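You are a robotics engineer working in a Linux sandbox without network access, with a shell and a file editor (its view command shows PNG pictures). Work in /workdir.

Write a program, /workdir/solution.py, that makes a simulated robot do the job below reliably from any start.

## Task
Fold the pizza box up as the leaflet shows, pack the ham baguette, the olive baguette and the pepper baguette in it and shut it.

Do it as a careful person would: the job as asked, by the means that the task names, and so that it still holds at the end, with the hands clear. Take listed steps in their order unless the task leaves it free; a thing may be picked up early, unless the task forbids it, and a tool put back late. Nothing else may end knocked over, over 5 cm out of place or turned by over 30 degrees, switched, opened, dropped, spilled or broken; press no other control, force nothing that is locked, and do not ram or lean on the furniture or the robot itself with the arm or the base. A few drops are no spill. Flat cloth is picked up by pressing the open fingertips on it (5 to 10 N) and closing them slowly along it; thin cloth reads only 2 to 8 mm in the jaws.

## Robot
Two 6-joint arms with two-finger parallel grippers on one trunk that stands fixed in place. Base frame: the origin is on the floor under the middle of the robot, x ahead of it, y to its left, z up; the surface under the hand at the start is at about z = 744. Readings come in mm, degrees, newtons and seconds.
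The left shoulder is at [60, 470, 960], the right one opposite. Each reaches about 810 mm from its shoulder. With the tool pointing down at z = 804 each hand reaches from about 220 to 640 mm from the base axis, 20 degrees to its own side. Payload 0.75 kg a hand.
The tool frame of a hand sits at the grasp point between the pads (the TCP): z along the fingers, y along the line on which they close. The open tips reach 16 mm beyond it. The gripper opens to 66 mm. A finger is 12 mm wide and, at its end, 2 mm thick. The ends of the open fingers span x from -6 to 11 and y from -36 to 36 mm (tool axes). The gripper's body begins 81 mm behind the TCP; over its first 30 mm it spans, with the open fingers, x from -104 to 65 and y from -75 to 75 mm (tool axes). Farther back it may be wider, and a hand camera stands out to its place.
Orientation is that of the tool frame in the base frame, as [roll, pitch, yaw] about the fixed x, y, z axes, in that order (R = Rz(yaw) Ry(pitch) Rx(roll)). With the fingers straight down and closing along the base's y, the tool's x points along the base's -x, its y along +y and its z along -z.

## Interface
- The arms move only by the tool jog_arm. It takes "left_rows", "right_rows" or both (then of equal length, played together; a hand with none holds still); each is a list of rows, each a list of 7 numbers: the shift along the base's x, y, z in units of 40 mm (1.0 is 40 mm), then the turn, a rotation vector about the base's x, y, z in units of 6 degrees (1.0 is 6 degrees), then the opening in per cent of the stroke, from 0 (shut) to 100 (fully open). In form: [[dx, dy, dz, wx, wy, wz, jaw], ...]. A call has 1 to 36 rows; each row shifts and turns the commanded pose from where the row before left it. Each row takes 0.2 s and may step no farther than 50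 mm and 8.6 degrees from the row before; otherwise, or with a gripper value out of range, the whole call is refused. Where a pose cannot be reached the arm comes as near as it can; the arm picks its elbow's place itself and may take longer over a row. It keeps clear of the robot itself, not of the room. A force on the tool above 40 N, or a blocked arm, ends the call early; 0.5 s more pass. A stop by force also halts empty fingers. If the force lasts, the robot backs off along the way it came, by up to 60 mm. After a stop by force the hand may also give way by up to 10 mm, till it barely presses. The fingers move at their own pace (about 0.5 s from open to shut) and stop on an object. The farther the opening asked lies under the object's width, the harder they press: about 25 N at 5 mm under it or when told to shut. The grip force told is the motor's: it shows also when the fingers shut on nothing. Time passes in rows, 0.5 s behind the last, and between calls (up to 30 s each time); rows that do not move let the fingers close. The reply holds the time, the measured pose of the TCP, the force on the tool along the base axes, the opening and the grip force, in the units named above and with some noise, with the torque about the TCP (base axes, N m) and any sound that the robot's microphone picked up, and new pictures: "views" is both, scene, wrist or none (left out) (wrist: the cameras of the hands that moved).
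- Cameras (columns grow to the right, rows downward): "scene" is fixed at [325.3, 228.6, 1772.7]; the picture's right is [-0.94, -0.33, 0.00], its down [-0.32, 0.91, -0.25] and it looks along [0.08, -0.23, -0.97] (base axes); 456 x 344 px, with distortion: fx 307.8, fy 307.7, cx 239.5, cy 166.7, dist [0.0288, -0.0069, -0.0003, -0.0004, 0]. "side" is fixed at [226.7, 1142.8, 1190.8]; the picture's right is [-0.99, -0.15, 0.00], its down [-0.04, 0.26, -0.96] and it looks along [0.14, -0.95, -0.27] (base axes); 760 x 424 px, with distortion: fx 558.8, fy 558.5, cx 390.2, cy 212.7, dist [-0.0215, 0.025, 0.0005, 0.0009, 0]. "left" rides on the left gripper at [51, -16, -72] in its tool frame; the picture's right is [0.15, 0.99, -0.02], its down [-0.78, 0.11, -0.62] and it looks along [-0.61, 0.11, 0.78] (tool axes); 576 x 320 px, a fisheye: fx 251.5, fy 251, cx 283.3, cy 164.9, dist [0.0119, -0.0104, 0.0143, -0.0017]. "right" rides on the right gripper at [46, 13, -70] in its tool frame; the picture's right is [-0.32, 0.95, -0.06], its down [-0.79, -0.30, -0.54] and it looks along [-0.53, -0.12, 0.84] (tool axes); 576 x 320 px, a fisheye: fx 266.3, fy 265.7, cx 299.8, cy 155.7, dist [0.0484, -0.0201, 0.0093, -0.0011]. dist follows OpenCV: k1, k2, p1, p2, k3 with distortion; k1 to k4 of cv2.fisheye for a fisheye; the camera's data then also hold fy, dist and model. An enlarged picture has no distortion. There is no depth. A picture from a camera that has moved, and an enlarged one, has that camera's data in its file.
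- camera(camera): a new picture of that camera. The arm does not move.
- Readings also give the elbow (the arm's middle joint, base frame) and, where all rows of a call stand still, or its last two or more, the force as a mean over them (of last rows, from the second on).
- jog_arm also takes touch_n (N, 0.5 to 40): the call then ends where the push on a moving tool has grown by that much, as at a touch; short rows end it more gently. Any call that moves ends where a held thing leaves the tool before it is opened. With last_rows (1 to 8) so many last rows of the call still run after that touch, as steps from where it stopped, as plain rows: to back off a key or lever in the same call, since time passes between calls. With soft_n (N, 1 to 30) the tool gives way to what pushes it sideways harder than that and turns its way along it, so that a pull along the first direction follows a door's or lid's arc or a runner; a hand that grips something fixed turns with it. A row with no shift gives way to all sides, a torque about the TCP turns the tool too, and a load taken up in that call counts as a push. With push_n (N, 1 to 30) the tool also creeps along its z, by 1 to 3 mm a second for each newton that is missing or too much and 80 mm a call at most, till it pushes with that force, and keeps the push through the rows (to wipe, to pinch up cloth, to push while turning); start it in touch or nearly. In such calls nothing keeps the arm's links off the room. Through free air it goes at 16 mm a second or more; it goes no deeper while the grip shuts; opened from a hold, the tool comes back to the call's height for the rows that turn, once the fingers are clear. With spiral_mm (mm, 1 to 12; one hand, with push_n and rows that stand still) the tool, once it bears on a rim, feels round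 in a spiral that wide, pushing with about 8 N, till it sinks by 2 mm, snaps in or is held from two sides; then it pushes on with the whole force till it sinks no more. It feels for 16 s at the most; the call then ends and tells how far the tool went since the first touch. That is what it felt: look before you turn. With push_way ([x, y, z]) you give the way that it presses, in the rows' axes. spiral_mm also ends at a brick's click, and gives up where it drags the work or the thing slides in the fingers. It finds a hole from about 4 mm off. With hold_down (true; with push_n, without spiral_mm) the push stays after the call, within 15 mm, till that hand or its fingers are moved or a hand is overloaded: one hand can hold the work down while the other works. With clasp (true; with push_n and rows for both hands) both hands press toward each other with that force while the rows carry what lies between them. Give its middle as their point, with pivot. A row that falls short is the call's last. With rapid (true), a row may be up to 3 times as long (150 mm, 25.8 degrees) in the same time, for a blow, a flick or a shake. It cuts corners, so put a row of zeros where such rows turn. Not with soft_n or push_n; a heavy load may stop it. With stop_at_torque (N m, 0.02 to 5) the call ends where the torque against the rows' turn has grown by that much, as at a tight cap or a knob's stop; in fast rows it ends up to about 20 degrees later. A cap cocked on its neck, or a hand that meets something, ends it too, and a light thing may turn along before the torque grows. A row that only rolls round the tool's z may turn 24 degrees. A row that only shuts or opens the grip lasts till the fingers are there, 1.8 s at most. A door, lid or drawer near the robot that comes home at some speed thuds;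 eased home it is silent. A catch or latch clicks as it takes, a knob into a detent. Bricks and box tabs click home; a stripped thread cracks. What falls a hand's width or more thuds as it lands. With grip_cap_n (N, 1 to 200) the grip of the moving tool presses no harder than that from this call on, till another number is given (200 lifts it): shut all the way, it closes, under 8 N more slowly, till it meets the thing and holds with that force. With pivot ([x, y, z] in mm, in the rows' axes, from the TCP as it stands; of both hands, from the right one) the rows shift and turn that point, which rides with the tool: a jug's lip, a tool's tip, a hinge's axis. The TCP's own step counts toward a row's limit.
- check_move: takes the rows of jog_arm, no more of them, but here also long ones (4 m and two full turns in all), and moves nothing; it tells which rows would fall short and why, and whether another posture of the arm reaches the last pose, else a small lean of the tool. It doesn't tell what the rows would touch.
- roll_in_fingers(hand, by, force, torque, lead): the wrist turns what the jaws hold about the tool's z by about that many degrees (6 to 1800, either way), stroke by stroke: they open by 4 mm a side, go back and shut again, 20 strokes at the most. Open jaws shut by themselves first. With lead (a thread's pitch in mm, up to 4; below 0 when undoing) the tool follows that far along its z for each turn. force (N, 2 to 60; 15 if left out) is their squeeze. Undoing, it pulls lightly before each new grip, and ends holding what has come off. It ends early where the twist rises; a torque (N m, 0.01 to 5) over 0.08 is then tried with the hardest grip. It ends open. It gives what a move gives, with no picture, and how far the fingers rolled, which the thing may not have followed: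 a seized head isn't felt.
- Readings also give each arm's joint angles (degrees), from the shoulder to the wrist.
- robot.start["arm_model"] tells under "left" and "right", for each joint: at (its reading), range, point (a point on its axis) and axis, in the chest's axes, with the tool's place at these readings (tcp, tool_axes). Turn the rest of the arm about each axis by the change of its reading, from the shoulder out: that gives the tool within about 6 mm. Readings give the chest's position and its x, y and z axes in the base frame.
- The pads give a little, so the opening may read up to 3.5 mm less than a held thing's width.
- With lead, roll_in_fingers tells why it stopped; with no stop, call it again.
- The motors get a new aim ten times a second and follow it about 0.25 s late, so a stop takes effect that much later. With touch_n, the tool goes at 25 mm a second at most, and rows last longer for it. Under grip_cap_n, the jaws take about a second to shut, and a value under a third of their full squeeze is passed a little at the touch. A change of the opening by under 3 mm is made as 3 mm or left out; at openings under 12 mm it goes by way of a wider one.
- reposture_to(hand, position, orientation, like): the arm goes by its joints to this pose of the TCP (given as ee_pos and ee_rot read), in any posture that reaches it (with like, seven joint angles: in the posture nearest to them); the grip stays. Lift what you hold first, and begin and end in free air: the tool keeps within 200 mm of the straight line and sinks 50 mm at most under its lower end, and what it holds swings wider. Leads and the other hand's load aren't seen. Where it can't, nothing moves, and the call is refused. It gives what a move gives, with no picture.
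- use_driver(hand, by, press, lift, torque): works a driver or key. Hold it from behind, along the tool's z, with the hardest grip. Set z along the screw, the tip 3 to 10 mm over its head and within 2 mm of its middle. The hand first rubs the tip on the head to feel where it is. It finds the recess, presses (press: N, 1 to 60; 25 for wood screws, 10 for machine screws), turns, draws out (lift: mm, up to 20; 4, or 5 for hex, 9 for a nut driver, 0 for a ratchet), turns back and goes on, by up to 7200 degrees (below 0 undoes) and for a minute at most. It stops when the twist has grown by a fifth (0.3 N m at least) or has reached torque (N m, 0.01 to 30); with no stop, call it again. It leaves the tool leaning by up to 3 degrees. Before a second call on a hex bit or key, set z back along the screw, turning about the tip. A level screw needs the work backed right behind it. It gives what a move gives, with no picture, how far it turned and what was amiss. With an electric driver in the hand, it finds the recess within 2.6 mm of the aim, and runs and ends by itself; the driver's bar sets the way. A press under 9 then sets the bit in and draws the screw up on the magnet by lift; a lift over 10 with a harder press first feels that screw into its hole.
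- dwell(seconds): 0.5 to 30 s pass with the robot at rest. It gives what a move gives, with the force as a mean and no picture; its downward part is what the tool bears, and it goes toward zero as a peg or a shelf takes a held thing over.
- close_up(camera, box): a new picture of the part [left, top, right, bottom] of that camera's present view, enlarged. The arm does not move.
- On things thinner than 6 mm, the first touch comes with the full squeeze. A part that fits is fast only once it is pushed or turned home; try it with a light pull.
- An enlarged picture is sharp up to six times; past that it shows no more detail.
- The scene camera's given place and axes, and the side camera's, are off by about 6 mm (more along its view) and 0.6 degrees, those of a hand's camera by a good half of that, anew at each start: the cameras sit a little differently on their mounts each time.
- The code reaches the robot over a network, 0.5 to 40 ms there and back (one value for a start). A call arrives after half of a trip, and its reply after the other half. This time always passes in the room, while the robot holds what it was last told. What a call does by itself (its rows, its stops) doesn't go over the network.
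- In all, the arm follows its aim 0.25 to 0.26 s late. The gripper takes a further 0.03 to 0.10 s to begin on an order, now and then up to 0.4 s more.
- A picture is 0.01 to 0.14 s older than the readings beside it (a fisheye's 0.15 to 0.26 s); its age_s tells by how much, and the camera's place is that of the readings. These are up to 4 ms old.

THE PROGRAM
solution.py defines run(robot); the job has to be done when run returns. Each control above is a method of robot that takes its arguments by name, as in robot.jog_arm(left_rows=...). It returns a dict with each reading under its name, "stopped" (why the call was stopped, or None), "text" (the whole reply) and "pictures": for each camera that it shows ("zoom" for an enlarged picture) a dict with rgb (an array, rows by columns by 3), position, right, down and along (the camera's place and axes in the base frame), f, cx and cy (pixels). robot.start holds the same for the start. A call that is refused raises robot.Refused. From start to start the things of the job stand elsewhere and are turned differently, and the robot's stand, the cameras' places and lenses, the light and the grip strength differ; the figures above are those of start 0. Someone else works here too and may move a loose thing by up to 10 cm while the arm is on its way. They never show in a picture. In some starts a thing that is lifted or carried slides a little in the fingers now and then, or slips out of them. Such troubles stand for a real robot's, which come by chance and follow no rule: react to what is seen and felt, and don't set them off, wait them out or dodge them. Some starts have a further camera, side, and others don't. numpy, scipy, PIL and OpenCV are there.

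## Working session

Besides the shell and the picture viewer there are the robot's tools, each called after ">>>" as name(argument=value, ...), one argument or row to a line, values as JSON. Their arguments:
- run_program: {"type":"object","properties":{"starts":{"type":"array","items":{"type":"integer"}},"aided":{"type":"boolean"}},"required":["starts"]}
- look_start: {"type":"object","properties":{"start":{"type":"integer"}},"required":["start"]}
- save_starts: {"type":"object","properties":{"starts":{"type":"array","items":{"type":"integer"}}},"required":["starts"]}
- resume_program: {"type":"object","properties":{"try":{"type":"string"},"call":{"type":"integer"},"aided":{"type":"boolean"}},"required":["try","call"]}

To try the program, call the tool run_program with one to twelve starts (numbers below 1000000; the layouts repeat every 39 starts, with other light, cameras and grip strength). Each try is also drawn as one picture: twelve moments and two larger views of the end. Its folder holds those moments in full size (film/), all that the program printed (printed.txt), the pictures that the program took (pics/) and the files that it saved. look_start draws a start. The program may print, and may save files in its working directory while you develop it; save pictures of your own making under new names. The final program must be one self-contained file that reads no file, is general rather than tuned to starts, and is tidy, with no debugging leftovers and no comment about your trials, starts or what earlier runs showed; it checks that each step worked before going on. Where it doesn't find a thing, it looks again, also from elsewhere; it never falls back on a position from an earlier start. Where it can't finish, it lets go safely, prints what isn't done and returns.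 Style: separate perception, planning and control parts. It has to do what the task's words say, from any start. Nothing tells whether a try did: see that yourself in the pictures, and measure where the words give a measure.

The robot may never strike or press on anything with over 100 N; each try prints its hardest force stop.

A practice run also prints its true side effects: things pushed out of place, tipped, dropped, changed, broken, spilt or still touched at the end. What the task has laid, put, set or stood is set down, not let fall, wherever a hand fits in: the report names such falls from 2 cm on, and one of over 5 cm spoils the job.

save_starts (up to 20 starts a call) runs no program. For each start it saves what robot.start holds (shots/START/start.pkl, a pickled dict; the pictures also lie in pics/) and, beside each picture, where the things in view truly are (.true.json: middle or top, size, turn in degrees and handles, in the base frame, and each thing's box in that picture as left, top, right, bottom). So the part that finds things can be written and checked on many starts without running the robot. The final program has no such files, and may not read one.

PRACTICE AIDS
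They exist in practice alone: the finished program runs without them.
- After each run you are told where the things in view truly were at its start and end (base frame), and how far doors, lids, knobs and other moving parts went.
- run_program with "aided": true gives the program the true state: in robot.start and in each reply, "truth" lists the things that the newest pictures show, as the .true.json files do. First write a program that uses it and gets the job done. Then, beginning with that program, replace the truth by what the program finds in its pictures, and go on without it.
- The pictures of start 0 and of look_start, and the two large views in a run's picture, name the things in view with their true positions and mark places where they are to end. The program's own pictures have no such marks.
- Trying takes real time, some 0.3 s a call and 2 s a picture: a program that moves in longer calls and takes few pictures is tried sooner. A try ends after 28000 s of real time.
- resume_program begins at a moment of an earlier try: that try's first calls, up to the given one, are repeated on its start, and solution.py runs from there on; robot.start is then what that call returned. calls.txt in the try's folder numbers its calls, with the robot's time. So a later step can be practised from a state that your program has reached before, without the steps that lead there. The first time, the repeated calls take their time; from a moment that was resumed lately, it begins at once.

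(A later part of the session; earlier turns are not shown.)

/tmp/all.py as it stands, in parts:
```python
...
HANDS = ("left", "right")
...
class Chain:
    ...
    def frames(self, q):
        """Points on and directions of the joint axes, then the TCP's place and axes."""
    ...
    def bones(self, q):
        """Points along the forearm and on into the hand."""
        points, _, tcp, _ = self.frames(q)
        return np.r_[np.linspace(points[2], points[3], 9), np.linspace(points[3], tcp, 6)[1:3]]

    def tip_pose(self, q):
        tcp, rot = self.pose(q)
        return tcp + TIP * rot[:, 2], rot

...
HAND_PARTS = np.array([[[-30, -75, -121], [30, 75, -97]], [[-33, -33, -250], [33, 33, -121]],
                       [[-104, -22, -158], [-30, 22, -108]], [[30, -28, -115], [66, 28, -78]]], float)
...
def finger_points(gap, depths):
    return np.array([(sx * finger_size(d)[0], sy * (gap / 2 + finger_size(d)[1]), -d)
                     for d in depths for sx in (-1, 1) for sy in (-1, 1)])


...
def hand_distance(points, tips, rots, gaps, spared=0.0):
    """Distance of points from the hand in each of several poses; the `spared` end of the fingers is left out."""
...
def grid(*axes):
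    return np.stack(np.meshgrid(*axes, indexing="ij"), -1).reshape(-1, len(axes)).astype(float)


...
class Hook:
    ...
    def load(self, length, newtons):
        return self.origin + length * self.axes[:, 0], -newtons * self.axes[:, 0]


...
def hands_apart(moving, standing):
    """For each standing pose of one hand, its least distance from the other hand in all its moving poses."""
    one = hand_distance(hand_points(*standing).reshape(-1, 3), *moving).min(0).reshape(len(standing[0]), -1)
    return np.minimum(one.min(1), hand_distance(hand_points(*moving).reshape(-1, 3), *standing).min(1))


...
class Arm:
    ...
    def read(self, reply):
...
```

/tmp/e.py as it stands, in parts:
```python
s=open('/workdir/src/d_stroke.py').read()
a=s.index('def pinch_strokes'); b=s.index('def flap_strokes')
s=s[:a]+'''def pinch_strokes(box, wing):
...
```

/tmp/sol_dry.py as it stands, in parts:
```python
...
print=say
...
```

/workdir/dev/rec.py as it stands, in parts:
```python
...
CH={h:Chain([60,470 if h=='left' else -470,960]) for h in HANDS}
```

```bash
cd /workdir && cat src/c_see.py | head -c 29500
```

```text
# ======================================================================================
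# Perception: pictures, and the things on the table
# ======================================================================================

TABLE_HEIGHT = 742.0
LEAFLET = vec(420, 193, 265)
TRAY = vec(161, 261, 28)
LOAF = vec(125, 44, 16)


def grid(*axes):
    return np.stack(np.meshgrid(*axes, indexing="ij"), -1).reshape(-1, len(axes)).astype(float)


def ramp(values, low, high):
    return np.clip((values - low) / (high - low), 0, 1)


def sample(image, pixels):
    return map_coordinates(image, [pixels[..., 1], pixels[..., 0]], order=1)


def paint(image, pixels, value):
    cv2.fillConvexPoly(image, cv2.convexHull(np.int32(pixels.round())), value)


class Picture:
    """A picture with its camera's pose, and maps of what its pixels show, judged against the table's colour.

    Warmth is 0 for the table and 1 for the card; the food is redder. Dark pixels are none of the three.
    """

    def __init__(self, data, white=None, card=0.42):
        self.position, self.axes = vec(*data["position"]), np.c_[data["right"], data["down"], data["along"]]
        self.focal, self.centre = vec(data["f"], data.get("fy", data["f"])), vec(data["cx"], data["cy"])
        self.fisheye, self.dist = data.get("model") == "fisheye", data.get("dist", np.zeros(5))
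        rgb = cv2.GaussianBlur(np.float32(data["rgb"]), (0, 0), 0.7)
        self.white, self.card = self.table_colour(rgb) if white is None else white, card
        self.red, self.green, self.blue = np.moveaxis(rgb / self.white + 0.06, -1, 0)
        self.warmth = np.log(self.red / self.blue) / card
        lit = ramp(self.red, 0.26, 0.34)
        self.tan = ramp(self.warmth, 0.33, 0.67) * lit
        self.clear = ramp(self.warmth, 0.67, 0.33) * ramp(self.red, 0.42, 0.52)
        self.food = ramp(np.log(self.red / self.green) / card, 0.5, 0.72) * lit

    def table_colour(self, rgb):
        pixels = self.project(grid(range(250, 700, 10), range(-450, 450, 10), [TABLE_HEIGHT]))
        colours = np.stack([sample(channel, pixels) for channel in np.moveaxis(rgb, -1, 0)], -1)
        blue = colours[:, 2]
        return np.median(colours[blue >= np.percentile(blue[blue > 0], 75)], axis=0)

    def project(self, points):
        local, k = (points - self.position) @ self.axes, self.dist
        radius = np.hypot(local[..., 0], local[..., 1]) + 1e-9
        if self.fisheye:
            r = np.arctan2(radius, local[..., 2])
            r = r * np.polyval([*k[3::-1], 1], np.minimum(r, 1.5) ** 2)
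        else:
            r = radius / np.maximum(local[..., 2], 1)
            r = r * np.polyval([k[4], k[1], k[0], 1], np.minimum(r, 1.2) ** 2)
        return self.centre + self.focal * local[..., :2] * (r / radius)[..., None]

    def scale(self, points):
        """Pixels to a millimetre."""
        return self.focal[0] / np.linalg.norm(points - self.position, axis=-1)

    @cached_property
    def grain(self):
        """Strength and doubled direction of the edges in and round the card, and where they can be told."""
        known = cv2.erode(np.minimum(self.tan + self.clear, 1), np.ones((5, 5)))
        slopes = [np.gradient(cv2.GaussianBlur(image, (0, 0), 0.8)) for image in (np.log(self.red), 0.4 * self.warmth)]
        doubled = sum((x + 1j * y) ** 2 for y, x in slopes)
        doubled *= known * cv2.dilate(self.tan, np.ones((5, 5))) / (np.abs(doubled) + 0.035 ** 2)
        return [cv2.GaussianBlur(part, (0, 0), 1.5) for part in (doubled.real, doubled.imag, known)]

    def across(self, points, tangents, outwards):
        """Where edges lie in the picture, their outward normals there, and the pixels they move a millimetre."""
        pixels = self.project(points)
        rates = self.project(points[:, None] + 0.1 * np.eye(3)) / 0.1 - pixels[:, None] / 0.1
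        normals = unit((tangents[:, None] @ rates)[:, 0, ::-1] * (1, -1))
        rates = (rates @ normals[..., None])[..., 0]
        signs = np.sign((rates * outwards).sum(1))[:, None]
        return pixels, signs * normals, signs * rates


def find_steps(image, inside, outside, pixels, normals, reach, least):
    """How far along each normal the image steps down from `inside` to `outside`; NaN where it doesn't."""
    offsets = np.arange(-np.ceil(np.max(reach)) - 3, np.ceil(np.max(reach)) + 3.1, 0.5)
    lines = pixels[:, None] + offsets[:, None] * normals[:, None]
    aside = 2 * normals[:, None, ::-1] * (1, -1)
    one, other = (values[:, 3:-9] - values[:, 9:-3] for values in sample(image, np.array([lines + aside, lines - aside])))
    drops, offsets = (one + other) / 2, offsets[6:-6]
    valid = ((sample(inside, lines[:, :-12]) > 0.5) & (sample(outside, lines[:, 12:]) > 0.5)
             & (np.minimum(one, other) > np.maximum(least, 0.6 * drops)) & (np.abs(offsets) <= np.c_[reach]))
    peaks = (valid * drops * (1 - 0.5 * np.abs(offsets) / np.c_[reach])).argmax(1)
    weights = np.maximum(drops, 0) ** 4 * (np.abs(offsets - offsets[peaks, None]) <= 2) + 1e-12
    return np.where(valid.any(1), weights @ offsets / weights.sum(1), np.nan)


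def finger_edges():
    """Points, tangents and outward normals of the open fingers' outline, as the hand's camera sees it."""
    edges = np.array([[(13.5, 45.1, -24), (8.5, 35.2, 0), (1, 0, 0)], [(8.5, 33, 0.8), (-1.7, 33, 0.8), (0, 0, 1)],
                      [(-1.7, 33, 0), (-6, 33, -24), (-1, 0, 0)]])
    return np.array([(a + t * (b - a), unit(b - a), out) for a, b, out in np.r_[edges, edges * (1, -1, 1)]
                     for t in np.linspace(0.2, 0.8, 7)]).transpose(1, 0, 2)


def camera_mount(picture, tip, rot):
    """Place and axes of a hand's camera in the tool's axes, set right by the fingertips; and whether they showed."""
    points, tangents, outwards = finger_edges() @ rot.T
    shift, dark = np.zeros(3), ramp(picture.red, 0.45, 0.35)
    for reach in (28, 20, 12, 6, 3, 3):
        pixels, normals, rates = picture.across(tip + shift + points, tangents, outwards)
        offsets = find_steps(-picture.red, dark, 1 - dark, pixels, normals, reach, 0.08)
        weights = np.nan_to_num(1 / (1 + (2 * offsets / reach) ** 2))
        shift += np.linalg.solve(rates.T * weights @ rates + np.eye(3) / 9,
                                 rates.T @ (weights * np.nan_to_num(offsets)) - shift / 9)
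    return ((picture.position - tip - shift) @ rot, rot.T @ picture.axes), weights.mean() > 0.6


def posed(points, poses):
    """Points set down at each of several poses (x, y, z, yaw)."""
    c, s = cos(poses[..., 3:]), sin(poses[..., 3:])
    x, y, z = points.T
    return poses[..., None, :3] + np.stack([c * x - s * y, s * x + c * y, z + 0 * c], -1)


class Pattern:
    """Points on a thing, and points beside it, by which it is found in a map of a picture."""

    def __init__(self, inside, outside):
        self.points = np.r_[inside, outside]
        self.weights = np.r_[np.full(len(inside), 1 / len(inside)), np.full(len(outside), -1 / len(outside))]

    def score(self, picture, image, poses):
        return np.concatenate([sample(image, picture.project(posed(self.points, part))) @ self.weights
                               for part in np.array_split(poses, len(poses) // 2000 + 1)])

    def find(self, picture, image, poses, step, swing):
        """The best pose, and its score, from first guesses that lie `step` mm and `swing` degrees apart."""
        moves = grid(*[(-1, 0, 1)] * 2, [0], (-1, 0, 1))
        scale = picture.scale(poses[:, :3].mean(0))
        for level in range(6):
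            scores = self.score(picture, cv2.GaussianBlur(image, (0, 0), scale * max(step / 2, 3)), poses)
            best = poses[np.argsort(-scores)[:24 >> level or 1]]
            step, swing = step / 2, swing / 2
            poses = (best[:, None] + moves * (step, step, 0, swing)).reshape(-1, 4)
        return best[0], scores.max()


def around(centre, reach, step, yaws):
    offsets = np.arange(-reach, reach + 1, step)
    return np.r_[centre, 0] + grid(offsets, offsets, [0], yaws)


def find_leaflet(picture, image, height):
    """The leaflet's pose, by its three rows of drawings and the paper between them."""
    def on_sheet(places):
        return np.array([(x, rise * cos(60) - LEAFLET[1] / 2, rise * sin(60)) for x, rise in places])

    drawings = [*product((-153, -50, 48, 150), (140, 225)), *product((-160, -130, -45, -5, 110, 144), (45, 62))]
    paper = [*product((-195, -101, 0, 99, 195), (100, 182, 270)), *product((-90, 50, 72, 180, 198), (25, 50, 75))]
    guesses = grid(range(460, 1000, 16), range(-640, 640, 16), [height], range(-138, -41, 8))
    return Pattern(on_sheet(drawings), on_sheet(paper)).find(picture, image, guesses, 16, 8)


def loaf_outline(length, width):
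    """Points round a baguette."""
    angles, straight = np.arange(15, 360, 30), (length - width) / 2
    ends = np.c_[np.sign(cos(angles)) * straight + width / 2 * cos(angles), width / 2 * sin(angles), 0 * angles]
    return np.r_[ends, grid(np.linspace(-0.8, 0.8, 7) * straight, (-width / 2, width / 2), [0])]


def find_loaves(picture, guesses, count):
    """The poses of the baguettes that lie near any of the guesses."""
    pattern, image, loaves = Pattern(loaf_outline(112, 34), loaf_outline(138, 54)), picture.food.copy(), []
    while len(loaves) < count:
        pose, score = pattern.find(picture, image, guesses, 12, 15)
        if score < 0.3:
            break
        loaves.append(pose)
        paint(image, picture.project(posed(pattern.points, pose)), 0)
    return loaves


def name_loaves(picture, loaves):
    """Tell three baguettes apart: ham is the least yellow, and pepper greener than olive."""
    tops = picture.project(posed(grid(range(-45, 46, 2), range(-10, 11, 2), [7]), np.array(loaves)))
    red, green, blue = (sample(channel, tops) for channel in (picture.red, picture.green, picture.blue))
    ham = np.percentile(green / blue, 25, axis=1).argmin()
    olive, pepper = sorted({0, 1, 2} - {ham}, key=lambda i: np.percentile(green[i] / red[i] * green[i], 25))
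    return {"ham": loaves[ham], "olive": loaves[olive], "pepper": loaves[pepper]}


def follow_loaves(loaves, expected):
    """Tell baguettes apart by where they were last, allowing that one has been moved."""
    def strain(order):
        return sum(np.linalg.norm(loaf[:2] - place[:2]) ** 0.5 for loaf, place in zip(order, expected.values()))

    return dict(zip(expected, min(permutations(loaves), key=strain)))


def rectangle(size, count=2):
    along = np.linspace(-0.5, 0.5, count)
    return np.r_[grid((-0.5, 0.5), along, [0]), grid(along, (-0.5, 0.5), [0])] * size


def find_tray(picture, centre):
    """The pose and size of the tray that lies about `centre`, by its rim, which is darker than the table."""
    def best(guesses, sizes, swing):
        finds = [(*Pattern(rectangle(size - 6, 16), rectangle(size + 14, 16)).find(picture, image, guesses, 8, swing), size)
                 for size in sizes]
        return max(finds, key=lambda find: find[1])[::2]

    brightest = cv2.dilate(np.minimum(picture.red, 1.1), np.ones([2 * int(9 * picture.scale(centre)) + 3] * 2))
    image, parts = ramp(picture.red / brightest, 0.9, 0.6) * (brightest > 0.5), np.linspace(0.9, 1.1, 6)
    pose, _ = best(around(centre, 104, 8, range(-90, 90, 6)), np.outer(parts, TRAY), 6)
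    return best(around(pose[:3], 24, 8, pose[3] + vec(-3, 0, 3)), grid(parts, parts, [1]) * TRAY, 3)


# ======================================================================================
# Perception: the box's pose and folds, and the errors of cameras and arms
# ======================================================================================


def lineage(name):
    return [name, *lineage(PANELS[name][0])] if PANELS[name][0] else []


def slab_planes(outline):
    normals = np.cross(unit(np.roll(outline, -1, 0) - outline), UP)
    planes = np.r_[np.c_[normals, (normals * outline).sum(1)], [(0, 0, 1, CARD / 2), (0, 0, -1, CARD / 2)]]
    return np.resize(planes, (9, 4))


PANEL_NAMES = list(PANELS)
SLABS = np.array([slab_planes(panel[3]) for panel in PANELS.values()])
MOVED_BY = np.array([[other in lineage(name) for other in PANELS] for name in PANELS])
EDGES = np.concatenate([np.insert(np.hstack(outline_points(panel[3], 7)), 6, i, axis=1)
                        for i, panel in enumerate(PANELS.values())])


def moved_with(names):
    """Which panels move when the named creases do."""
    return MOVED_BY[:, [PANEL_NAMES.index(name) for name in names]].any(1)


class Contour:
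    """Points on the edges of the box's panels that are in sight from `eye`."""

    def __init__(self, box, eye, panels=None):
        rots, shifts = (np.array(parts) for parts in zip(*map(box.frame, PANELS)))
        self.normals = SLABS[..., :3] @ rots.transpose(0, 2, 1)
        self.heights = SLABS[..., 3] + (self.normals @ (shifts - eye)[..., None])[..., 0]
        edges = EDGES if panels is None else EDGES[panels[EDGES[:, 6].astype(int)]]
        panel = edges[:, 6].astype(int)
        points, outwards = ((rots[panel] @ edges[:, i:i + 3, None])[..., 0] for i in (0, 3))
        faces, rays = rots[panel, :, 2], points + shifts[panel] - eye
        rays += CARD / 2 * faces * np.sign((rays * faces).sum(1) * -(rays * outwards).sum(1))[:, None]
        tangents = np.cross(faces, outwards)
        aside = unit(np.cross(tangents, rays))
        aside *= np.sign((aside * outwards).sum(1))[:, None]
        lengths = np.linalg.norm(rays, axis=1)
        near, far = (self.hits(unit(rays + np.c_[room] * aside)) for room in (0.5, 1.5 + lengths / 200))
        depth = np.minimum(near, far)
        turned = np.abs((faces * rots[depth.argmin(1), :, 2]).sum(1)) < cos(25)
        seen = (near.min(1) > lengths - 3) & (turned | (depth.min(1) > lengths + 12))
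        self.points, self.tangents, self.outwards = (v[seen] for v in (eye + rays, tangents, aside))
        self.panel, self.against_table = panel[seen], np.isinf(depth.min(1))[seen]

    def hits(self, rays):
        """How far each ray goes till it meets each panel."""
        slopes = (rays @ self.normals.reshape(-1, 3).T).reshape(len(rays), -1, 9) + 1e-12
        lengths = self.heights / slopes
        enter, leave = np.where(slopes < 0, lengths, 0).max(2), np.where(slopes > 0, lengths, np.inf).min(2)
        return np.where(enter < leave, enter, np.inf)


def box_pattern(box, picture):
    contour = Contour(box, picture.position)
    return Pattern(*(box.local(contour.points + room * contour.outwards)[contour.against_table][::2] for room in (-7, 7)))


def fold_evidence(box, pictures, name):
    """How well a panel, and those that hang on it, match the edges in the pictures."""
    total = 0.0
    for picture in pictures:
        contour = Contour(box, picture.position, MOVED_BY[:, PANEL_NAMES.index(name)])
        pixels, normals, _ = picture.across(contour.points, contour.tangents, contour.outwards)
        (x, y), (straight, slanted, known) = normals.T, (sample(part, pixels) for part in picture.grain)
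        inside, outside = (picture.project(contour.points + room * contour.outwards) for room in (-2.5, 4))
        wrong = sample(picture.clear, inside) + contour.against_table * sample(picture.tan, outside)
        spacing = np.linalg.norm(picture.project(contour.points + 7 * contour.tangents) - pixels, axis=1)
        total += np.minimum(spacing / 5, 1) @ (straight * (x * x - y * y) + slanted * 2 * x * y - 0.15 * known - 0.3 * wrong)
    return total


def find_fold(box, pictures, name, spans):
    """A crease's angle within its span, and by how much that matches better than clearly different ones.

    A wall can only be told together with the strip that hangs on it, so that strip's angles are given too.
    """
    strip = {"front": ("rim", "inner"), "back": ("lid",)}.get(name, ())
    names, columns = (name, *strip), [0] + [1] * len(strip)

    def scores(options):
        evidence = [fold_evidence(box.folded(dict(zip(names, angles))), pictures, name) for angles in options]
        return evidence - np.abs(options - [box.folds[crease] for crease in names]).mean(1) / 60

    steps = (5, 2) if strip else (3,)
    options = grid(*(np.arange(*spans[crease], step) for crease, step in zip(names, steps)))[:, columns]
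    coarse = scores(options)
    near = options[coarse.argmax()] + grid(*[range(-2, 3)] * len(steps))[:, columns]
    fine = scores(near)
    best = near[fine.argmax()]
    return dict(zip(names, best)), fine.max() - coarse[np.abs((options - best).sum(1)) > 12].max(initial=-np.inf)


def box_mask(box, picture):
    mask = np.zeros(picture.red.shape, np.uint8)
    for name, panel in PANELS.items():
        outline = np.linspace(panel[3], np.roll(panel[3], -1, 0), 8, endpoint=False, axis=1).reshape(-1, 3)
        for face in (-CARD / 2, CARD / 2):
            pixels = np.clip(picture.project(box.place(name, outline + face * UP)), -5000, 5000)
            cv2.fillPoly(mask, [np.int32(16 * pixels)], 1, shift=4)
    return mask


def twists(points, axes):
    """Velocity at the origin and rate of turn, for a degree about each axis."""
    return np.radians(np.c_[np.cross(points, axes), axes])


class Tracker:
    """A Kalman filter over the box's pose and folds, the scene camera's mount, and the arms' joint errors.

    An arm's error has a lasting part, and a passing one that changes with its posture.
    """

    POSE, PLACE, FOLDS, SCENE = np.r_[:4], np.r_[0, 1, 3], np.r_[4:19], np.r_[19:25]
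    LASTING = {"left": np.r_[25:31], "right": np.r_[31:37]}
    PASSING = {"left": np.r_[37:43], "right": np.r_[43:49]}
    PLAY = vec(0.15, 0.15, 0.2, 0.4, 0.3, 0.5)

    def __init__(self, chains, pose):
        self.chains, self.mean, self.locked = chains, np.r_[pose, np.zeros(45)], {}
        self.cov = np.diag(np.r_[30, 30, 8, 5, [0.3] * 15, 6, 6, 10, [0.6] * 3, [1.5, 1, 1, 4, 2, 4] * 2,
                                 self.PLAY, self.PLAY] ** 2)

    @property
    def box(self):
        return Box(self.mean[:3], self.mean[3], zip(PANELS, self.mean[self.FOLDS]))

    def joint_error(self, hand):
        return self.mean[self.LASTING[hand]] + self.mean[self.PASSING[hand]]

    def assume(self, which, values, spread):
        """Forget what was known of some numbers."""
        self.mean[which], self.cov[which], self.cov[:, which] = values, 0, 0
        self.loosen(which, spread)

    def loosen(self, which, spread):
        self.cov[which, which] += np.square(spread)

    def assume_folds(self, folds):
        self.mean[self.FOLDS] = list(self.box.folded(folds).folds.values())

    def predict(self):
        """Allow for what happens between two looks: the arms move, the box shifts, and creases give."""
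        self.assume_folds(self.locked)
        raised = moved_with(compress(PANELS, self.mean[self.FOLDS] > 7))
        loose = raised & ~np.isin(PANEL_NAMES, list(self.locked))
        self.assume(self.FOLDS, raised * self.mean[self.FOLDS], np.where(loose, 3, 0.4))
        self.loosen(self.PLACE, (7, 7, 2))
        for hand in HANDS:
            self.assume(self.PASSING[hand], 0, self.PLAY)

    def place_camera(self, view):
        """Put a view's camera where it is now thought to be; returns how each number moves it."""
        moves = np.zeros((len(self.mean), 6))
        if view.camera in HANDS:
            points, axes, tcp, rot = self.chains[view.camera].frames(view.joints + self.joint_error(view.camera))
            view.picture.position, view.picture.axes = tcp + rot @ (view.mount[0] + TIP * UP), rot @ view.mount[1]
            moves[self.LASTING[view.camera]] = moves[self.PASSING[view.camera]] = twists(points, axes)
        else:
            shift, swing = self.mean[self.SCENE].reshape(2, 3)
            view.picture.position, view.picture.axes = view.mount[0] + shift, turn(swing) @ view.mount[1]
            moves[self.SCENE] = np.r_[np.eye(3, 6), twists(view.picture.position, np.eye(3))]
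        return moves

    def measure(self, view, panels, part):
        """The outline's offsets (in units of their noise), how each number changes them, and which are not hidden."""
        moves, box, picture = -self.place_camera(view), self.box, view.picture
        moves[self.POSE] = np.r_[np.eye(3, 6), twists(box.origin, UP[None])]
        middles, axes = zip(*map(box.crease, PANEL_NAMES[1:]))
        moves[self.FOLDS[1:]] = twists(np.array(middles), -np.array(axes)[:, :, 1])
        contour = Contour(box, picture.position, panels)
        pixels, normals, rates = picture.across(contour.points, contour.tangents, contour.outwards)
        known = picture.tan + picture.clear
        use = contour.against_table & (sample(known, pixels + 3 * normals) * sample(known, pixels - 3 * normals) > 0.6)
        slopes = np.c_[rates, np.cross(contour.points, rates)][use] @ moves.T
        slopes[:, self.FOLDS] *= MOVED_BY[contour.panel[use]]
        if not use.any():
            return np.zeros(0), slopes, np.zeros(0)
        noise = np.hypot(0.7, 0.7 * picture.scale(contour.points[use]))
        reach = 2.5 * noise + part * np.minimum(2.5 * np.sqrt((slopes @ self.cov * slopes).sum(1)), 50)
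        offsets = find_steps(picture.warmth, picture.tan * (picture.warmth < 1.6), picture.clear,
                             pixels[use], normals[use], reach, 0.15)
        return offsets / noise, slopes / noise[:, None], reach / noise

    def fit(self, views, panels=None):
        """Update from the box's outline; returns the share of it that matches, and the new covariance."""
        prior, information = self.mean.copy(), np.linalg.inv(self.cov)
        for part in (1, 1, 0.6, 0.35, 0.2, 0.1, 0, 0):
            measured = [self.measure(view, panels, part) for view in views]
            offsets, slopes, reach = (np.concatenate(parts) for parts in zip(*measured))
            weights = np.nan_to_num(0.25 / (1 + (2.5 * offsets / reach) ** 2) ** 2) / (reach / 2.5)
            total = information + slopes.T * weights @ slopes
            self.mean += np.linalg.solve(total, slopes.T @ (weights * np.nan_to_num(offsets))
                                         + information @ (prior - self.mean))
        return [np.isfinite(offsets) for offsets, _, _ in measured], np.linalg.inv(total)


@dataclass
class View:
    camera: str
    picture: Picture
    mount: tuple
    joints: np.ndarray = None


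class Eyes:
    """Takes pictures, and keeps each camera's colours and mount, and which creases have moved unseen."""

    def __init__(self, rig):
        self.rig, self.tracker, self.tray, self.unsure = rig, None, None, {}
        self.colours, self.mounts = {}, {}
        self.overview = self.view("scene", rig.robot.start["pictures"]["scene"]).picture

    def view(self, camera, data):
        picture = Picture(data, *self.colours.get(camera, ()))
        self.colours[camera] = picture.white, picture.card
        view = View(camera, picture, (picture.position, picture.axes))
        if camera in HANDS:
            arm = self.rig.arms[camera]
            mount, sure = self.mounts.get(camera) or camera_mount(picture, *arm.chain.tip_pose(arm.q_read))
            self.mounts[camera] = sure and (mount, sure)
            view = View(camera, picture, mount, arm.q_read)
        if self.tracker:
            self.tracker.place_camera(view)
        return view

    def take(self, camera):
        return self.view(camera, self.rig.call("camera", camera=camera)["pictures"][camera])

    def close_up(self, points):
        pixels, size = self.overview.project(points), vec(*self.overview.red.shape[::-1])
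        half = size * min((np.ptp(pixels, axis=0) / 2 / size).max() + 0.05, 0.5)
        middle = np.clip((pixels.min(0) + pixels.max(0)) / 2, half, size - half)
        reply = self.rig.call("close_up", camera="scene", box=[int(v) for v in (*middle - half, *middle + half)])
        return self.view("scene", reply["pictures"]["zoom"])

    def box_view(self):
        """A close view of the box, with room for panels that may not have been folded."""
        box = self.tracker.box
        unfolded = box.folded({name: low for name, (low, _) in self.unsure.items()})
        return self.close_up(np.r_[box.surface(), unfolded.surface()])

    def learn_colours(self, view):
        """Take the colours of card and table from both sides of the blank's outline."""
        picture = view.picture
        contour = Contour(self.tracker.box, picture.position)
        card, table = (sample(picture.warmth, pixels)[sample(shown, pixels) > 0.5] for pixels, shown in (
            (picture.project(contour.points - 12 * contour.outwards), picture.tan),
            (picture.project(contour.points + 12 * contour.outwards), picture.clear)))
        if min(len(card), len(table)) > 30:
            cast = np.exp(np.median(table) * picture.card * vec(0.5, 0, -0.5))
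            self.colours[view.camera] = picture.white * cast, picture.card * (np.median(card) - np.median(table))

    def update(self, views):
        """Fit the box to the views and tell whether it matches the first; others that it doesn't are left out."""
        tracker = self.tracker
        tracker.predict()
        before = tracker.mean.copy()
        while True:
            matches, cov = tracker.fit(views, ~moved_with(self.unsure))
            first, *shares = [(match.sum() + 8) / (len(match) + 8) for match in matches]
            if min(shares, default=1) > 0.6:
                break
            tracker.mean = before.copy()
            views = views[:1] + [view for view, share in zip(views[1:], shares) if share > min(shares)]
        if first < 0.73 or sum(map(sum, matches)) < 30:
            tracker.mean = before
            return False
        tracker.cov = cov
        for hand, arm in self.rig.arms.items():
            arm.zero_error = tracker.joint_error(hand)
        return True

    def expect(self, *strokes):
        """Note the creases that strokes will move, the chief one first, with the span that each may be left in."""
        box, keys = self.tracker.box, [key for stroke in strokes for key in stroke.keys]
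        self.unsure = {}
        for name in (strokes[0].touches[0], *compress(PANELS, moved_with(strokes[0].touches))):
            angles = [box.folds[name], *(key.folds[name] for key in keys if name in key.folds)]
            self.unsure[name] = min(angles) - 22, max(angles) + 15

    def find_folds(self, views, spans):
        """Measure creases, each within its span; returns the ones that showed clearly."""
        clear = []
        for name in PANELS:
            if name in spans and name not in (*self.tracker.locked, *clear):
                folds, margin = find_fold(self.tracker.box, [view.picture for view in views], name, spans)
                if margin > 3.5:
                    self.tracker.assume_folds(folds)
                    clear += folds
        return clear

    def find_box(self):
        """Search the whole table for the box, in about the shape that it is thought to have."""
        picture, known = self.take("scene").picture, self.tracker
        box = known.box if known else Box(vec(400, 0, TABLE_HEIGHT), 0)
        yaws = box.yaw + (np.arange(-42, 43, 6) if known else np.arange(-180, 180, 6))
        guesses = grid(range(180, 680, 16), range(-480, 400, 16), box.origin[2:], yaws)
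        pose, score = box_pattern(box, picture).find(picture, picture.tan - picture.clear, guesses, 16, 6)
        if score < 0.6:
            return False
        self.tracker = known or Tracker(self.rig.chains, pose)
        before = self.tracker.mean.copy()
        self.tracker.assume(Tracker.PLACE, pose[Tracker.PLACE], (15, 15, 4))
        views = [self.box_view()]
        if self.update(views):
            return True
        if known:
            self.tracker.fit(views, ~moved_with(self.unsure))
            self.find_folds(views, {name: (min(box.folds[name], 0) - 18, max(box.folds[name], 0) + 30)
                                    for name in PANEL_NAMES[1:]} | self.unsure)
            if self.update(views):
                return True
        self.tracker.mean = before
        self.tracker = known
        return False

    def find_room(self, expected, count):
        """The leaflet's pose, the tray's pose and size, and the poses by name of the `count` baguettes in sight."""
        box, picture = self.tracker.box, self.take("scene").picture
        guesses = grid(range(160, 760, 12), range(-600, 600, 12), [box.origin[2] + LOAF[2]], range(0, 180, 15))
        loaves, others = find_loaves(picture, guesses, count), box_mask(box, picture)
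        for loaf in loaves:
            paint(others, picture.project(posed(loaf_outline(150, 70), loaf)), 1)
        leaflet, score = find_leaflet(picture, (picture.tan - picture.clear) * (1 - others), box.origin[2])
        near = [place[:2] for place in (*loaves, *expected.values(), self.tray) if place is not None]
        if score < 0.9 or not near:
            return None
        guesses = guesses[cdist(guesses[:, :2], near).min(1) < 150]
        picture = self.close_up(guesses[:, :3]).picture
        loaves = find_loaves(picture, guesses, count)
        if len(loaves) < count:
            return None
        centre = np.mean(loaves, axis=0) if self.tray is None else self.tray
        self.tray, size = find_tray(picture, vec(*centre[:2], box.origin[2] + 11))
        named = name_loaves(picture, loaves) if loaves and not expected else follow_loaves(loaves, expected)
        return leaflet, (self.tray, size), named

    def find_loaf(self, ha
```

```bash
cd /workdir && ./sum '058_start45' '058_start7' '058_start15' | cut -c1-700; n=$(grep -n "turning the back ears" runs/058_start45/out.txt | head -1 | cut -d: -f1); ./show 058_start45 | tail -n +$n | cut -c1-150 | head -60
```

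```text
058_start15
  [213 turning back ears] !a pose is out of reach;
  [295 raising back wall] #314l the forc; !stopped in row 5 (left hand): the force on t; 317:s54/104; back -3/10(37); !the hands find no room; NOT DONE (it does not come right).
058_start45
  [247 turning back ears] !a pose is out of reach; NOT DONE (it does not come right).
058_start7
  [235 turning back ears] !a pose is out of reach; NOT DONE (it does not come right).
== 247 turning the back ears in
 plan near back ear P=1 0.0s None
 plan far back ear P=1 0.3s 3.5 [356. -99.] -27 right sc0.1 [ 99. -125.] hold [0. 0.] [ 0.4 -0.2]
249 s160/163 d -2 -3 1 0 
251 room 3s -2,-4,-1 -2,-0,0 158 h-1,-2,0 o-1,-2,0 p-0,-2,0
 plan near back ear P=614 2.5s 5.6 [427. -26.] -36 left sc0 [-104. -123.] hold [50. 0.] [0. 0.]
 plan far back ear P=614 2.3s 4.5 [355. -98.] -27 right sc0.1 [ 99. -125.] hold [0. 0.] [ 0.4 -0.2]
257 s126/127 l75/77 r65/67 d -2 -3 1 0 
261 crease t488 box=358,-97,-27 Lbe=142 fw=90 wt=80 iw=100 | 0 -3 -1 w41 g1 p0
268 s128/128 l53/53 r48/48 d -1 -3 1 0 
 fold far back ear: 83 (11) true 83
268 s128/128 l53/53 r49/49 d -1 -3 1 0 
 plan near back ear P=1 0.0s None
271 s161/163 d 0 -3 1 0 
273 room 3s -2,-5,-2 -2,-0,0 158 h-1,-2,0 o-0,-2,0 p-0,-2,0
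 plan near back ear P=622 2.3s 5.6 [429. -27.] -36 left sc0 [-104. -123.] hold [50. 0.] [0. 0.]
277 s133/136 l34/35 d -1 -3 1 0 
282 s161/165 l40/46 d -1 -3 1 0 
 plan near back ear P=1 0.6s 3.8 [430. -28.] -36 left sc0 [-104. -123.] hold [50. 0.] [0. 0.]
287 s108/112 l94/94 r62/63 d -1 -4 1 0 
 # 290 ['left hand out of reach, approached as far as the arm can: row 23 (row 23: the arm would meet the other arm; short by 3 mm and 6 degrees)']
Trouble in turning the back ears in: a pose is out of reach
 # 291 ['left hand out of reach, approached as far as the arm can: row 6 (row 6: the arm would meet the other arm; short by 14 mm and 1 degrees)']
Trouble in turning the back ears in: a pose is out of reach
 # 292 ['left hand out of reach, approached as far as the arm can: row 6 (row 6: the arm would meet the other arm; short by 10 mm and 0 degrees)']
Trouble in turning the back ears in: a pose is out of reach
 # 293 ['left hand out of reach, approached as far as the arm can: row 5 (row 5: the arm would meet the other arm; short by 12 mm and 1 degrees)']
Trouble in turning the back ears in: a pose is out of reach
 # 294 ['left hand out of reach, approached as far as the arm can: row 5 (row 5: the arm would meet the other arm; short by 12 mm and 1 degrees)']
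Trouble in turning the back ears in: a pose is out of reach
 # 295 ['left hand out of reach, approached as far as the arm can: row 5 (row 5: the arm would meet the other arm; short by 12 mm and 1 degrees)']
Trouble in turning the back ears in: a pose is out of reach
 # 297 ['left hand out of reach, approached as far as the arm can: row 3 (row 3: the arm would meet the other arm; short by 8 mm and 1 degrees)']
Trouble in turning the back ears in: a pose is out of reach
 # 299 ['the right wrist leant on something, up to 6 N']
300 s170/171 d -1 -3 1 -1 near back ear:-20/32
302 room 3s -1,-4,-1 -2,-0,0 158 h-1,-2,0 o-0,-2,0 p0,-2,0
306 s169/172 l0/0 r0/0 d -1 -3 1 -1 near back ear:-20/32
 fold near back ear: 2 (1) true 32
310 s151/154 l87/87 d -1 -3 1 0 near back ear:-20/32
 fold near back ear: 2 (1) true 32
314 s163/166 l115/117 d -1 -3 1 0 near back ear:-20/32
 fold near back ear: 32 (5) true 32
314 s164/167 l126/128 d -1 -3 1 0 far back ear:86/83
Not done: turning the back ears in, raising the back wall, turning the wings in, creasing the wings, turning the flap in, packing the ham baguette, pa
```

```bash
cd /workdir && for s in 7 15; do n=$(grep -n "turning the back ears" runs/058_start$s/out.txt | head -1 | cut -d: -f1); ./show 058_start$s | tail -n +$n | grep -E "plan near|#|crease|fold|==|plan back" | sed 's/out of reach, approached as far as the arm can//' | cut -c1-130 | head -32; echo; done; grep -h "would meet\|out of reach," runs/05[4-8]*/out.txt | sed 's/.*(row [0-9]*: //; s/; short.*//' | sort | uniq -c; cat dev/load.py; head -30 dev/rec.py
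```

```text
== 235 turning the back ears in
 plan near back ear P=1 0.3s 6.5 [418. -54.] -18 right sc0.1 [-109. -121.] hold [0. 0.] [ 0.1 -0.7]
 plan near back ear P=1274 4.7s 4.8 [430. -30.] -45 left sc0 [-109. -121.] hold [50. 0.] [0. 0.]
249 crease t465 box=423,-53,-17 Lbe=144 wt=80 iw=99 | 1 -2 -1 w41 g1 p0
 fold far back ear: 85 (5) true 84
 plan near back ear P=1 0.2s 5.7 [420. -55.] -17 right sc0 [-109. -121.] hold [25. 0.] [ 0.1 -0.7]
 plan near back ear P=1272 4.0s 4.8 [432. -31.] -44 left sc0 [-109. -121.] hold [50. 0.] [0. 0.]
 plan near back ear P=1 0.6s 2.6 [432. -30.] -45 left sc0 [-108. -122.] hold [50. 0.] [0. 0.]
 # 278 ['left hand : row 29 (row 29: the arm would meet the other arm; short by 6 mm and 4 degrees)']
 # 279 ['left hand : row 8 (row 8: the arm would meet the other arm; short by 11 mm and 0 degrees)']
 # 280 ['left hand : row 5 (row 5: the arm would meet the other arm; short by 11 mm and 1 degrees)']
 # 281 ['left hand : row 5 (row 5: the arm would meet the other arm; short by 4 mm and 0 degrees)']
 # 282 ['left hand : row 5 (row 5: the arm would meet the other arm; short by 21 mm and 1 degrees)']
 fold near back ear: 5 (1) true 37
 fold near back ear: 4 (2) true 37
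 fold near back ear: 4 (3) true 37
 fold near back ear: 37 (3) true 37
 fold near back ear: 37 (1) true 37
 fold near back ear: 37 (4) true 37
 plan near back ear P=1 0.6s 3.6 [427. -31.] -47 left sc0 [ -75. -119.] hold [50. 0.] [0. 0.]
 plan near back ear P=1018 4.2s 5.1 [428. -32.] -47 left sc0 [ -75. -119.] hold [50. 0.] [0. 0.]
 # 325 ['left hand : row 20 (row 20: the arm would meet the other arm; short by 4 mm and 0 degrees)']
 # 326 ['left hand : row 5 (row 5: the arm would meet the other arm; short by 19 mm and 1 degrees)']
 fold near back ear: 26 (1) true 37
 fold near back ear: 39 (2) true 37
 fold near back ear: 39 (3) true 37
 fold near back ear: 39 (8) true 37

== 213 turning the back ears in
 plan near back ear P=1 0.0s None
 plan near back ear P=696 3.0s 4.7 [346. -8.] 15 right sc0 [-101. -124.] hold [50. 0.] [0. 0.]
226 crease t408 box=315,-135,6 Lbe=150 wt=80 iw=99 | -1 -1 -1 w39 g0 p0
 fold far back ear: 89 (3) true 88
 fold far back ear: 89 (14) true 88
 plan near back ear P=1 0.0s None
 plan near back ear P=712 2.8s 4.8 [347. -13.] 15 right sc0 [-101. -124.] hold [50. 0.] [0. 0.]
 plan near back ear P=1 0.5s 3 [350. -14.] 14 right sc0 [-101. -124.] hold [50. 0.] [0. 0.]
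 # 259 ['right hand : row 2 (row 2: the arm would meet the other arm; short by 4 mm and 0 degrees)']
 # 260 ['left hand : row 5 (row 5: the arm would meet the other arm; short by 19 mm and 1 degrees)']
 fold near back ear: 70 (2) true 69
 fold near back ear: 70 (12) true 69
 plan near back ear P=1 0.6s 3 [344. -9.] 14 right sc0 [ -64. -104.] hold [50. 0.] [0. 0.]
 # 281 ['right hand : row 26 (row 26: the arm would meet the other arm; short by 3 mm and 0 degrees)']
 # 282 ['left hand : row 5 (row 5: the arm would meet the other arm; short by 21 mm and 1 degrees)']
 fold near back ear: 74 (2) true 74
 fold near back ear: 74 (7) true 74
== 295 raising the back wall
 plan back P=1 0.4s 0.3 [338. -1.] 14 right sc0 [ 1. -341.] hold [ 0. 33.] [ 0. -0.3]
 # 314 ['stopped in row 5 (left hand): the force on the tool passed its limit at 45 N']
 fold back: -3 (37) true 10 lid 26/56
 fold flap: 0 (1) true 0
 fold far wing: 0 (2) true 0
 fold near wing: 1 (2) true 0
 plan back P=1 0.0s None
 plan back P=134 0.1s None
 plan back P=1784 0.8s None
 plan back P=1103 0.5s None
 plan back P=1 0.0s None
 plan back P=135 0.1s None
 plan back P=1829 0.8s None

     21 the arm would meet the other arm
import glob,time
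from dev.u import *
exec(compile(''.join(open(f).read() for f in sorted(glob.glob('/workdir/src/[a-y]_*.py'))),'/tmp/all.py','exec'))
open('/tmp/all.py','w').write(''.join(open(f).read() for f in sorted(glob.glob('/workdir/src/[a-y]_*.py'))))
def dots(im,uv,col,k=1,r=1):
    for u in uv.reshape(-1,2):
        if np.all(np.abs(u)<5000): cv2.circle(im,tuple(int(round(v)) for v in (u+.5)*k-.5),r,col,-1)
def big(rgb,k=2): return cv2.resize(np.ascontiguousarray(rgb[:,:,::-1]),None,fx=k,fy=k,interpolation=cv2.INTER_CUBIC)
exec(open('/workdir/dev/load.py').read())
def records(run):
    d=glob.glob(f'/workdir/runs/{run}')[0]; f=open(d+'/views.pkl','rb'); st=d.split('start')[1].split('_')[0]
    s=pickle.load(open(sorted(glob.glob(f'/workdir/runs/*start{st}/start.pkl'))[-1],'rb')); ch={h:Arm(h,s).chain for h in HANDS}; out=[]
    while 1:
        try: out.append(dict(pickle.load(f),chains=ch))
        except EOFError: return out
def setup(r):
    T=Tracker(r['chains'],np.zeros(4)); T.mean,T.cov=r['mean'].copy(),r['cov'].copy(); T.locked=r.get('locked',{}); V=[]
    for cam,raw,col,mount,q in r['views']:
        data=dict(raw,rgb=cv2.imdecode(raw['rgb'],1)); v=View(cam,Picture(data,*col),mount,q); v.rgb=data['rgb']; T.place_camera(v); V.append(v)
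    return T,V
def draw(T,v,k=1,text=''):
    T.place_camera(v); im=big(v.rgb,k); c=Contour(T.box,v.picture.position); u=v.picture.project(c.points)
    dots(im,u[c.against_table],(255,0,0),k); dots(im,u[~c.against_table],(0,0,255),k); cv2.putText(im,text,(4,16),0,.55,(0,255,255),1); return im
def state(run,n):
    L=pickle.load(open(glob.glob(f'/workdir/runs/{run}')[0]+'/log.pkl','rb')); s=pickle.loads(L[n]['job']); T=Tracker(None,np.zeros(4)); T.mean=s['tr'][0]; bl=[]
    for d in s['room']: b=Block.__new__(Block); vars(b).update(d); bl.append(b)
    return T.box,Room(bl[:3],bl[3:-1],bl[-1]),L
CH={h:Chain([60,470 if h=='left' else -470,960]) for h in HANDS}
```

```bash
cd /workdir && cat > dev/meet.py <<'E'
exec(open('/workdir/dev/rec.py').read())
def segs(ch,q):
    p,_,tcp,rot=ch.frames(q); z=rot[:,2]
    return {'fore':np.linspace(p[2],p[3],31),'wr':np.linspace(p[3],tcp-105*z,11),'hand':np.linspace(tcp-105*z,tcp,11)}
rows=[]
for d in sorted(glob.glob('/workdir/runs/05[3-9]*/log.pkl')+glob.glob('/workdir/runs/0[6-9]*/log.pkl')):
    L=pickle.load(open(d,'rb'))
    for n,r in enumerate(L):
        if not r or r['name']!='jog_arm': continue
        q={h:r['st'][h]['q_read'] for h in HANDS}; a,b=(segs(CH[h],q[h]) for h in HANDS)
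        D={k+'-'+m:cdist(a[k],b[m]) for k in a for m in b}
        P=[(*(np.array([v]) for v in CH[h].tip_pose(q[h])),np.array([r[h+'_grip_width']])) for h in HANDS]
        hh=hands_apart(*P)[0]
        hb=[hand_distance(np.r_[s['fore'],s['wr'][:4]],*p).min() for s,p in ((b,P[0]),(a,P[1]))]
        rows.append(('would meet' in r['text'],d.split('/')[3],n+1,cdist(CH['left'].bones(q['left']),CH['right'].bones(q['right'])).min(),hh,hb,{k:(round(v.min()),np.unravel_index(v.argmin(),v.shape)) for k,v in D.items()},q,[p[2][0] for p in P]))
pickle.dump(rows,open('/tmp/meet.pkl','wb'))
def sh(r): print(r[0],r[1],r[2],f'bones {r[3]:.0f} hh {r[4]:.0f} hb {r[5][0]:.0f} {r[5][1]:.0f}',*(f'{k}:{v[0]}@{v[1][0]},{v[1][1]}' for k,v in sorted(r[6].items(),key=lambda x:x[1][0])[:2]))
for r in rows:
    if r[0]: sh(r)
for f in (lambda r:r[3],lambda r:min(r[5])):
    seen=set()
    for r in sorted((r for r in rows if not r[0]),key=f):
        if (r[1],r[2]//30) not in seen and len(seen)<7: seen.add((r[1],r[2]//30)); sh(r)
    print()
E
./py dev/meet.py
```

```text
True 053_start34 101 bones 174 hh 13 hb 86 92 hand-hand:123@10,10 wr-hand:162@10,4
True 053_start34 126 bones 203 hh 21 hb 109 87 hand-hand:127@10,10 wr-hand:175@10,8
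True 053_start34 164 bones 203 hh 23 hb 106 123 hand-hand:125@10,10 wr-hand:174@10,8
True 053_start34 189 bones 180 hh 15 hb 92 98 hand-hand:127@10,10 wr-hand:166@10,5
True 053_start34 227 bones 189 hh 16 hb 81 107 hand-hand:141@10,10 hand-wr:176@4,10
True 053_start34 252 bones 203 hh 17 hb 107 86 hand-hand:129@10,10 wr-hand:174@10,8
True 053_start34 281 bones 194 hh 17 hb 101 79 hand-hand:119@10,10 wr-hand:166@10,8
True 053_start37 138 bones 223 hh 39 hb 155 113 hand-hand:192@8,10 wr-hand:206@10,7
True 055_start34 282 bones 115 hh 22 hb 29 96 fore-fore:115@30,15 wr-fore:115@0,15
True 055_start34 283 bones 116 hh 24 hb 29 96 fore-fore:116@30,15 wr-fore:116@0,15
True 055_start34 284 bones 117 hh 22 hb 29 92 fore-fore:117@30,15 wr-fore:117@0,15
True 058_start15 259 bones 125 hh 7 hb 84 44 hand-hand:117@7,10 wr-hand:122@10,3
True 058_start15 260 bones 126 hh 5 hb 85 42 hand-hand:120@7,10 wr-hand:123@10,4
True 058_start15 281 bones 128 hh 6 hb 90 43 hand-hand:117@7,10 wr-hand:123@10,4
True 058_start15 282 bones 128 hh 2 hb 91 40 hand-hand:119@7,10 wr-hand:124@10,4
True 058_start45 290 bones 123 hh 10 hb 57 78 fore-fore:123@30,19 wr-fore:123@0,19
True 058_start45 291 bones 125 hh 25 hb 31 106 wr-fore:124@2,18 fore-fore:126@30,18
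True 058_start45 292 bones 125 hh 25 hb 24 105 wr-fore:125@3,18 fore-fore:128@30,18
True 058_start45 293 bones 126 hh 15 hb 28 95 wr-fore:125@3,18 fore-fore:128@30,18
True 058_start45 294 bones 128 hh 16 hb 26 91 wr-fore:128@3,18 fore-fore:132@30,18
True 058_start45 295 bones 129 hh 19 hb 26 83 wr-fore:129@3,18 fore-fore:133@30,18
True 058_start45 297 bones 121 hh -9 hb 26 63 hand-hand:106@10,10 wr-hand:118@10,2
True 058_start7 278 bones 139 hh 11 hb 47 85 fore-fore:139@30,20 wr-fore:139@0,20
True 058_start7 279 bones 138 hh 33 hb 26 104 wr-fore:138@5,20 fore-fore:144@30,18
True 058_start7 280 bones 141 hh 30 hb 29 106 wr-fore:140@4,20 fore-fore:145@30,19
True 058_start7 281 bones 141 hh 31 hb 30 108 wr-fore:141@5,20 fore-fore:148@30,19
True 058_start7 282 bones 145 hh 13 hb 33 93 wr-fore:145@4,20 fore-fore:148@30,19
True 058_start7 325 bones 143 hh 12 hb 46 88 fore-fore:143@30,20 wr-fore:143@0,20
True 058_start7 326 bones 144 hh 14 hb 38 95 fore-fore:143@30,20 wr-fore:143@1,20
False 055_start34 281 bones 88 hh 32 hb 51 95 wr-fore:85@2,16 fore-fore:88@30,16
False 058_start15 261 bones 124 hh 5 hb 85 42 hand-hand:115@3,10 wr-hand:117@10,8
False 058_start45 298 bones 124 hh -9 hb 24 77 hand-hand:107@10,9 hand-wr:119@3,10
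False 058_start15 283 bones 127 hh 3 hb 91 41 hand-hand:116@2,10 wr-hand:117@10,9
False 054_start34 311 bones 128 hh 9 hb 102 60 hand-hand:118@8,10 fore-fore:127@17,30
False 053_start8 100 bones 134 hh 7 hb 48 96 hand-hand:100@10,6 hand-wr:114@6,10
False 055_start3 248 bones 136 hh 9 hb 90 68 hand-hand:117@8,10 wr-hand:128@10,4

False 055_start34 285 bones 118 hh 26 hb 19 101 wr-fore:117@3,15 fore-fore:119@30,14
False 058_start45 296 bones 132 hh 17 hb 23 82 wr-fore:132@4,18 fore-fore:137@30,19
False 058_start7 327 bones 143 hh 23 hb 32 105 wr-fore:143@4,20 hand-hand:144@10,6
False 058_start7 283 bones 147 hh 16 hb 35 92 wr-fore:146@6,20 hand-fore:152@0,20
False 058_start15 283 bones 127 hh 3 hb 91 41 hand-hand:116@2,10 wr-hand:117@10,9
False 058_start15 261 bones 124 hh 5 hb 85 42 hand-hand:115@3,10 wr-hand:117@10,8
False 054_start32 298 bones 137 hh 8 hb 98 44 hand-hand:127@7,10 wr-hand:133@10,4
```

```bash
cd /workdir && grep -h "would meet" runs/053*/out.txt | sed 's/.*(row [0-9]*: //; s/; short.*//' | sort | uniq -c; cat > dev/meet2.py <<'E'
exec(open('/workdir/dev/rec.py').read())
rows=pickle.load(open('/tmp/meet.pkl','rb'))
def dense(gap):
    P=[];N=[]
    for i,(lo,hi) in enumerate(HAND_PARTS):
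        g=grid(*[np.linspace(a,b,int((b-a)/8)+2) for a,b in zip(lo,hi)]); g=g[((g==lo)|(g==hi)).any(1)]; P.append(g); N+=[['rail','motor','brk','cam'][i]]*len(g)
    f=finger_points(gap,range(0,97,8)); P.append(f); N+=['fing']*len(f)
    return np.concatenate(P),N
def info(r):
    q=r[7]; W={}
    for h,g in zip(HANDS,r[8]):
        tip,rot=CH[h].tip_pose(q[h]); P,N=dense(g); p=CH[h].frames(q[h])[0]; W[h]=(tip+P@rot.T,P,N,np.linspace(p[2],p[3],31))
    a,b=W.values(); D=cdist(a[0],b[0]); i,j=np.unravel_index(D.argmin(),D.shape); o=f'hh {D.min():.0f} {a[2][i]}{a[1][i].round().astype(int)} {b[2][j]}{b[1][j].round().astype(int)}'
    for u,v in((a,b),(b,a)):
        E=cdist(u[0],v[3]); i,j=np.unravel_index(E.argmin(),E.shape)
        if E.min()<75: o+=f' | hf {E.min():.0f} {u[2][i]}{u[1][i].round().astype(int)} @{j}'
    return D.min(),o
for r in rows:
    if r[0] and r[1]>'055': print(r[1],r[2],info(r)[1])
seen=set();o=[]
for r in sorted((r for r in rows if not r[0] and r[1] not in('058_start15','058_start45','058_start7')),key=lambda r:r[4])[:300]:
    o.append((*info(r),r[1],r[2]))
for d,s,a,n in sorted(o):
    if (a,n//30) not in seen and len(seen)<10: seen.add((a,n//30)); print('ok',a,n,s)
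E
./py dev/meet2.py | tr -s ' '
```

```text
      8 the arm would meet the robot's body
055_start34 282 hh 30 rail[-30 75 -97] cam[ 66 -28 -115] | hf 41 brk[-104 22 -158] @21
055_start34 283 hh 31 rail[-30 75 -97] cam[ 66 -28 -115] | hf 42 brk[-104 22 -158] @21
055_start34 284 hh 30 fing[-26 50 -56] cam[ 66 -28 -93] | hf 42 brk[-104 22 -158] @20
058_start15 259 hh 7 motor[ 33 -33 -136] brk[ -74 22 -108] | hf 50 brk[-104 22 -158] @30
058_start15 260 hh 6 motor[ 33 -33 -167] brk[ -82 22 -129] | hf 48 brk[-104 22 -158] @30
058_start15 281 hh 5 motor[ 33 -33 -151] brk[ -82 22 -115] | hf 48 brk[-104 22 -158] @30
058_start15 282 hh 2 motor[ 33 -33 -151] brk[ -82 22 -108] | hf 43 brk[-104 22 -158] @30
058_start45 290 hh 10 rail[ -30 75 -103] cam[ 66 -28 -115] | hf 70 brk[-104 22 -158] @20
058_start45 291 hh 27 rail[-30 75 -97] cam[ 66 -28 -115] | hf 39 brk[-104 22 -158] @19
058_start45 292 hh 28 rail[-30 75 -97] cam[ 66 -28 -115] | hf 32 brk[-104 22 -158] @18
058_start45 293 hh 21 rail[-30 75 -97] cam[ 66 -28 -115] | hf 36 brk[-104 22 -158] @18
058_start45 294 hh 19 rail[-30 75 -97] cam[ 66 -28 -115] | hf 35 brk[-104 22 -158] @18
058_start45 295 hh 20 rail[-30 75 -97] cam[ 66 -28 -115] | hf 35 brk[-104 22 -158] @18
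058_start45 297 hh 1 brk[ -74 22 -115] cam[ 37 -28 -115] | hf 47 brk[-104 -22 -158] @23
058_start7 278 hh 13 rail[-30 75 -97] cam[ 66 -28 -115] | hf 67 brk[-104 22 -158] @21
058_start7 279 hh 37 fing[-26 44 -56] cam[ 66 -28 -115] | hf 36 brk[-104 22 -158] @20
058_start7 280 hh 33 fing[-26 49 -56] cam[ 66 -28 -108] | hf 39 brk[-104 22 -158] @20
058_start7 281 hh 33 fing[-26 54 -56] cam[ 66 -28 -108] | hf 37 brk[-104 22 -158] @20
058_start7 282 hh 22 rail[-30 75 -97] cam[ 66 -28 -115] | hf 45 brk[-104 22 -158] @20
058_start7 325 hh 17 rail[-30 75 -97] cam[ 66 -28 -115] | hf 66 brk[-104 22 -158] @22
058_start7 326 hh 21 rail[-30 75 -97] cam[ 66 -28 -115] | hf 59 brk[-104 22 -158] @22
ok 058_start44 295 hh 1 rail[ -30 75 -115] rail[ 22 75 -103]
ok 055_start2 268 hh 2 cam[ 52 28 -78] fing[-26 46 -56]
ok 053_start25 125 hh 2 brk[ -89 22 -115] brk[-104 22 -122]
ok 058_start73 236 hh 3 cam[ 66 -28 -78] brk[-104 22 -108]
ok 053_start25 284 hh 4 cam[ 66 -28 -108] rail[ 30 75 -97]
ok 054_start64 67 hh 4 cam[ 66 14 -100] fing[-26 39 -56] | hf 74 rail[ -30 75 -121] @30
ok 055_start76 131 hh 4 cam[ 66 28 -115] brk[-104 7 -108]
ok 055_start5 295 hh 5 rail[ 30 -75 -109] rail[ 22 75 -97]
ok 054_start34 274 hh 5 rail[ 30 -75 -109] rail[ 8 75 -97]
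ok 053_start25 119 hh 6 brk[-104 15 -108] rail[ -30 75 -115]
```

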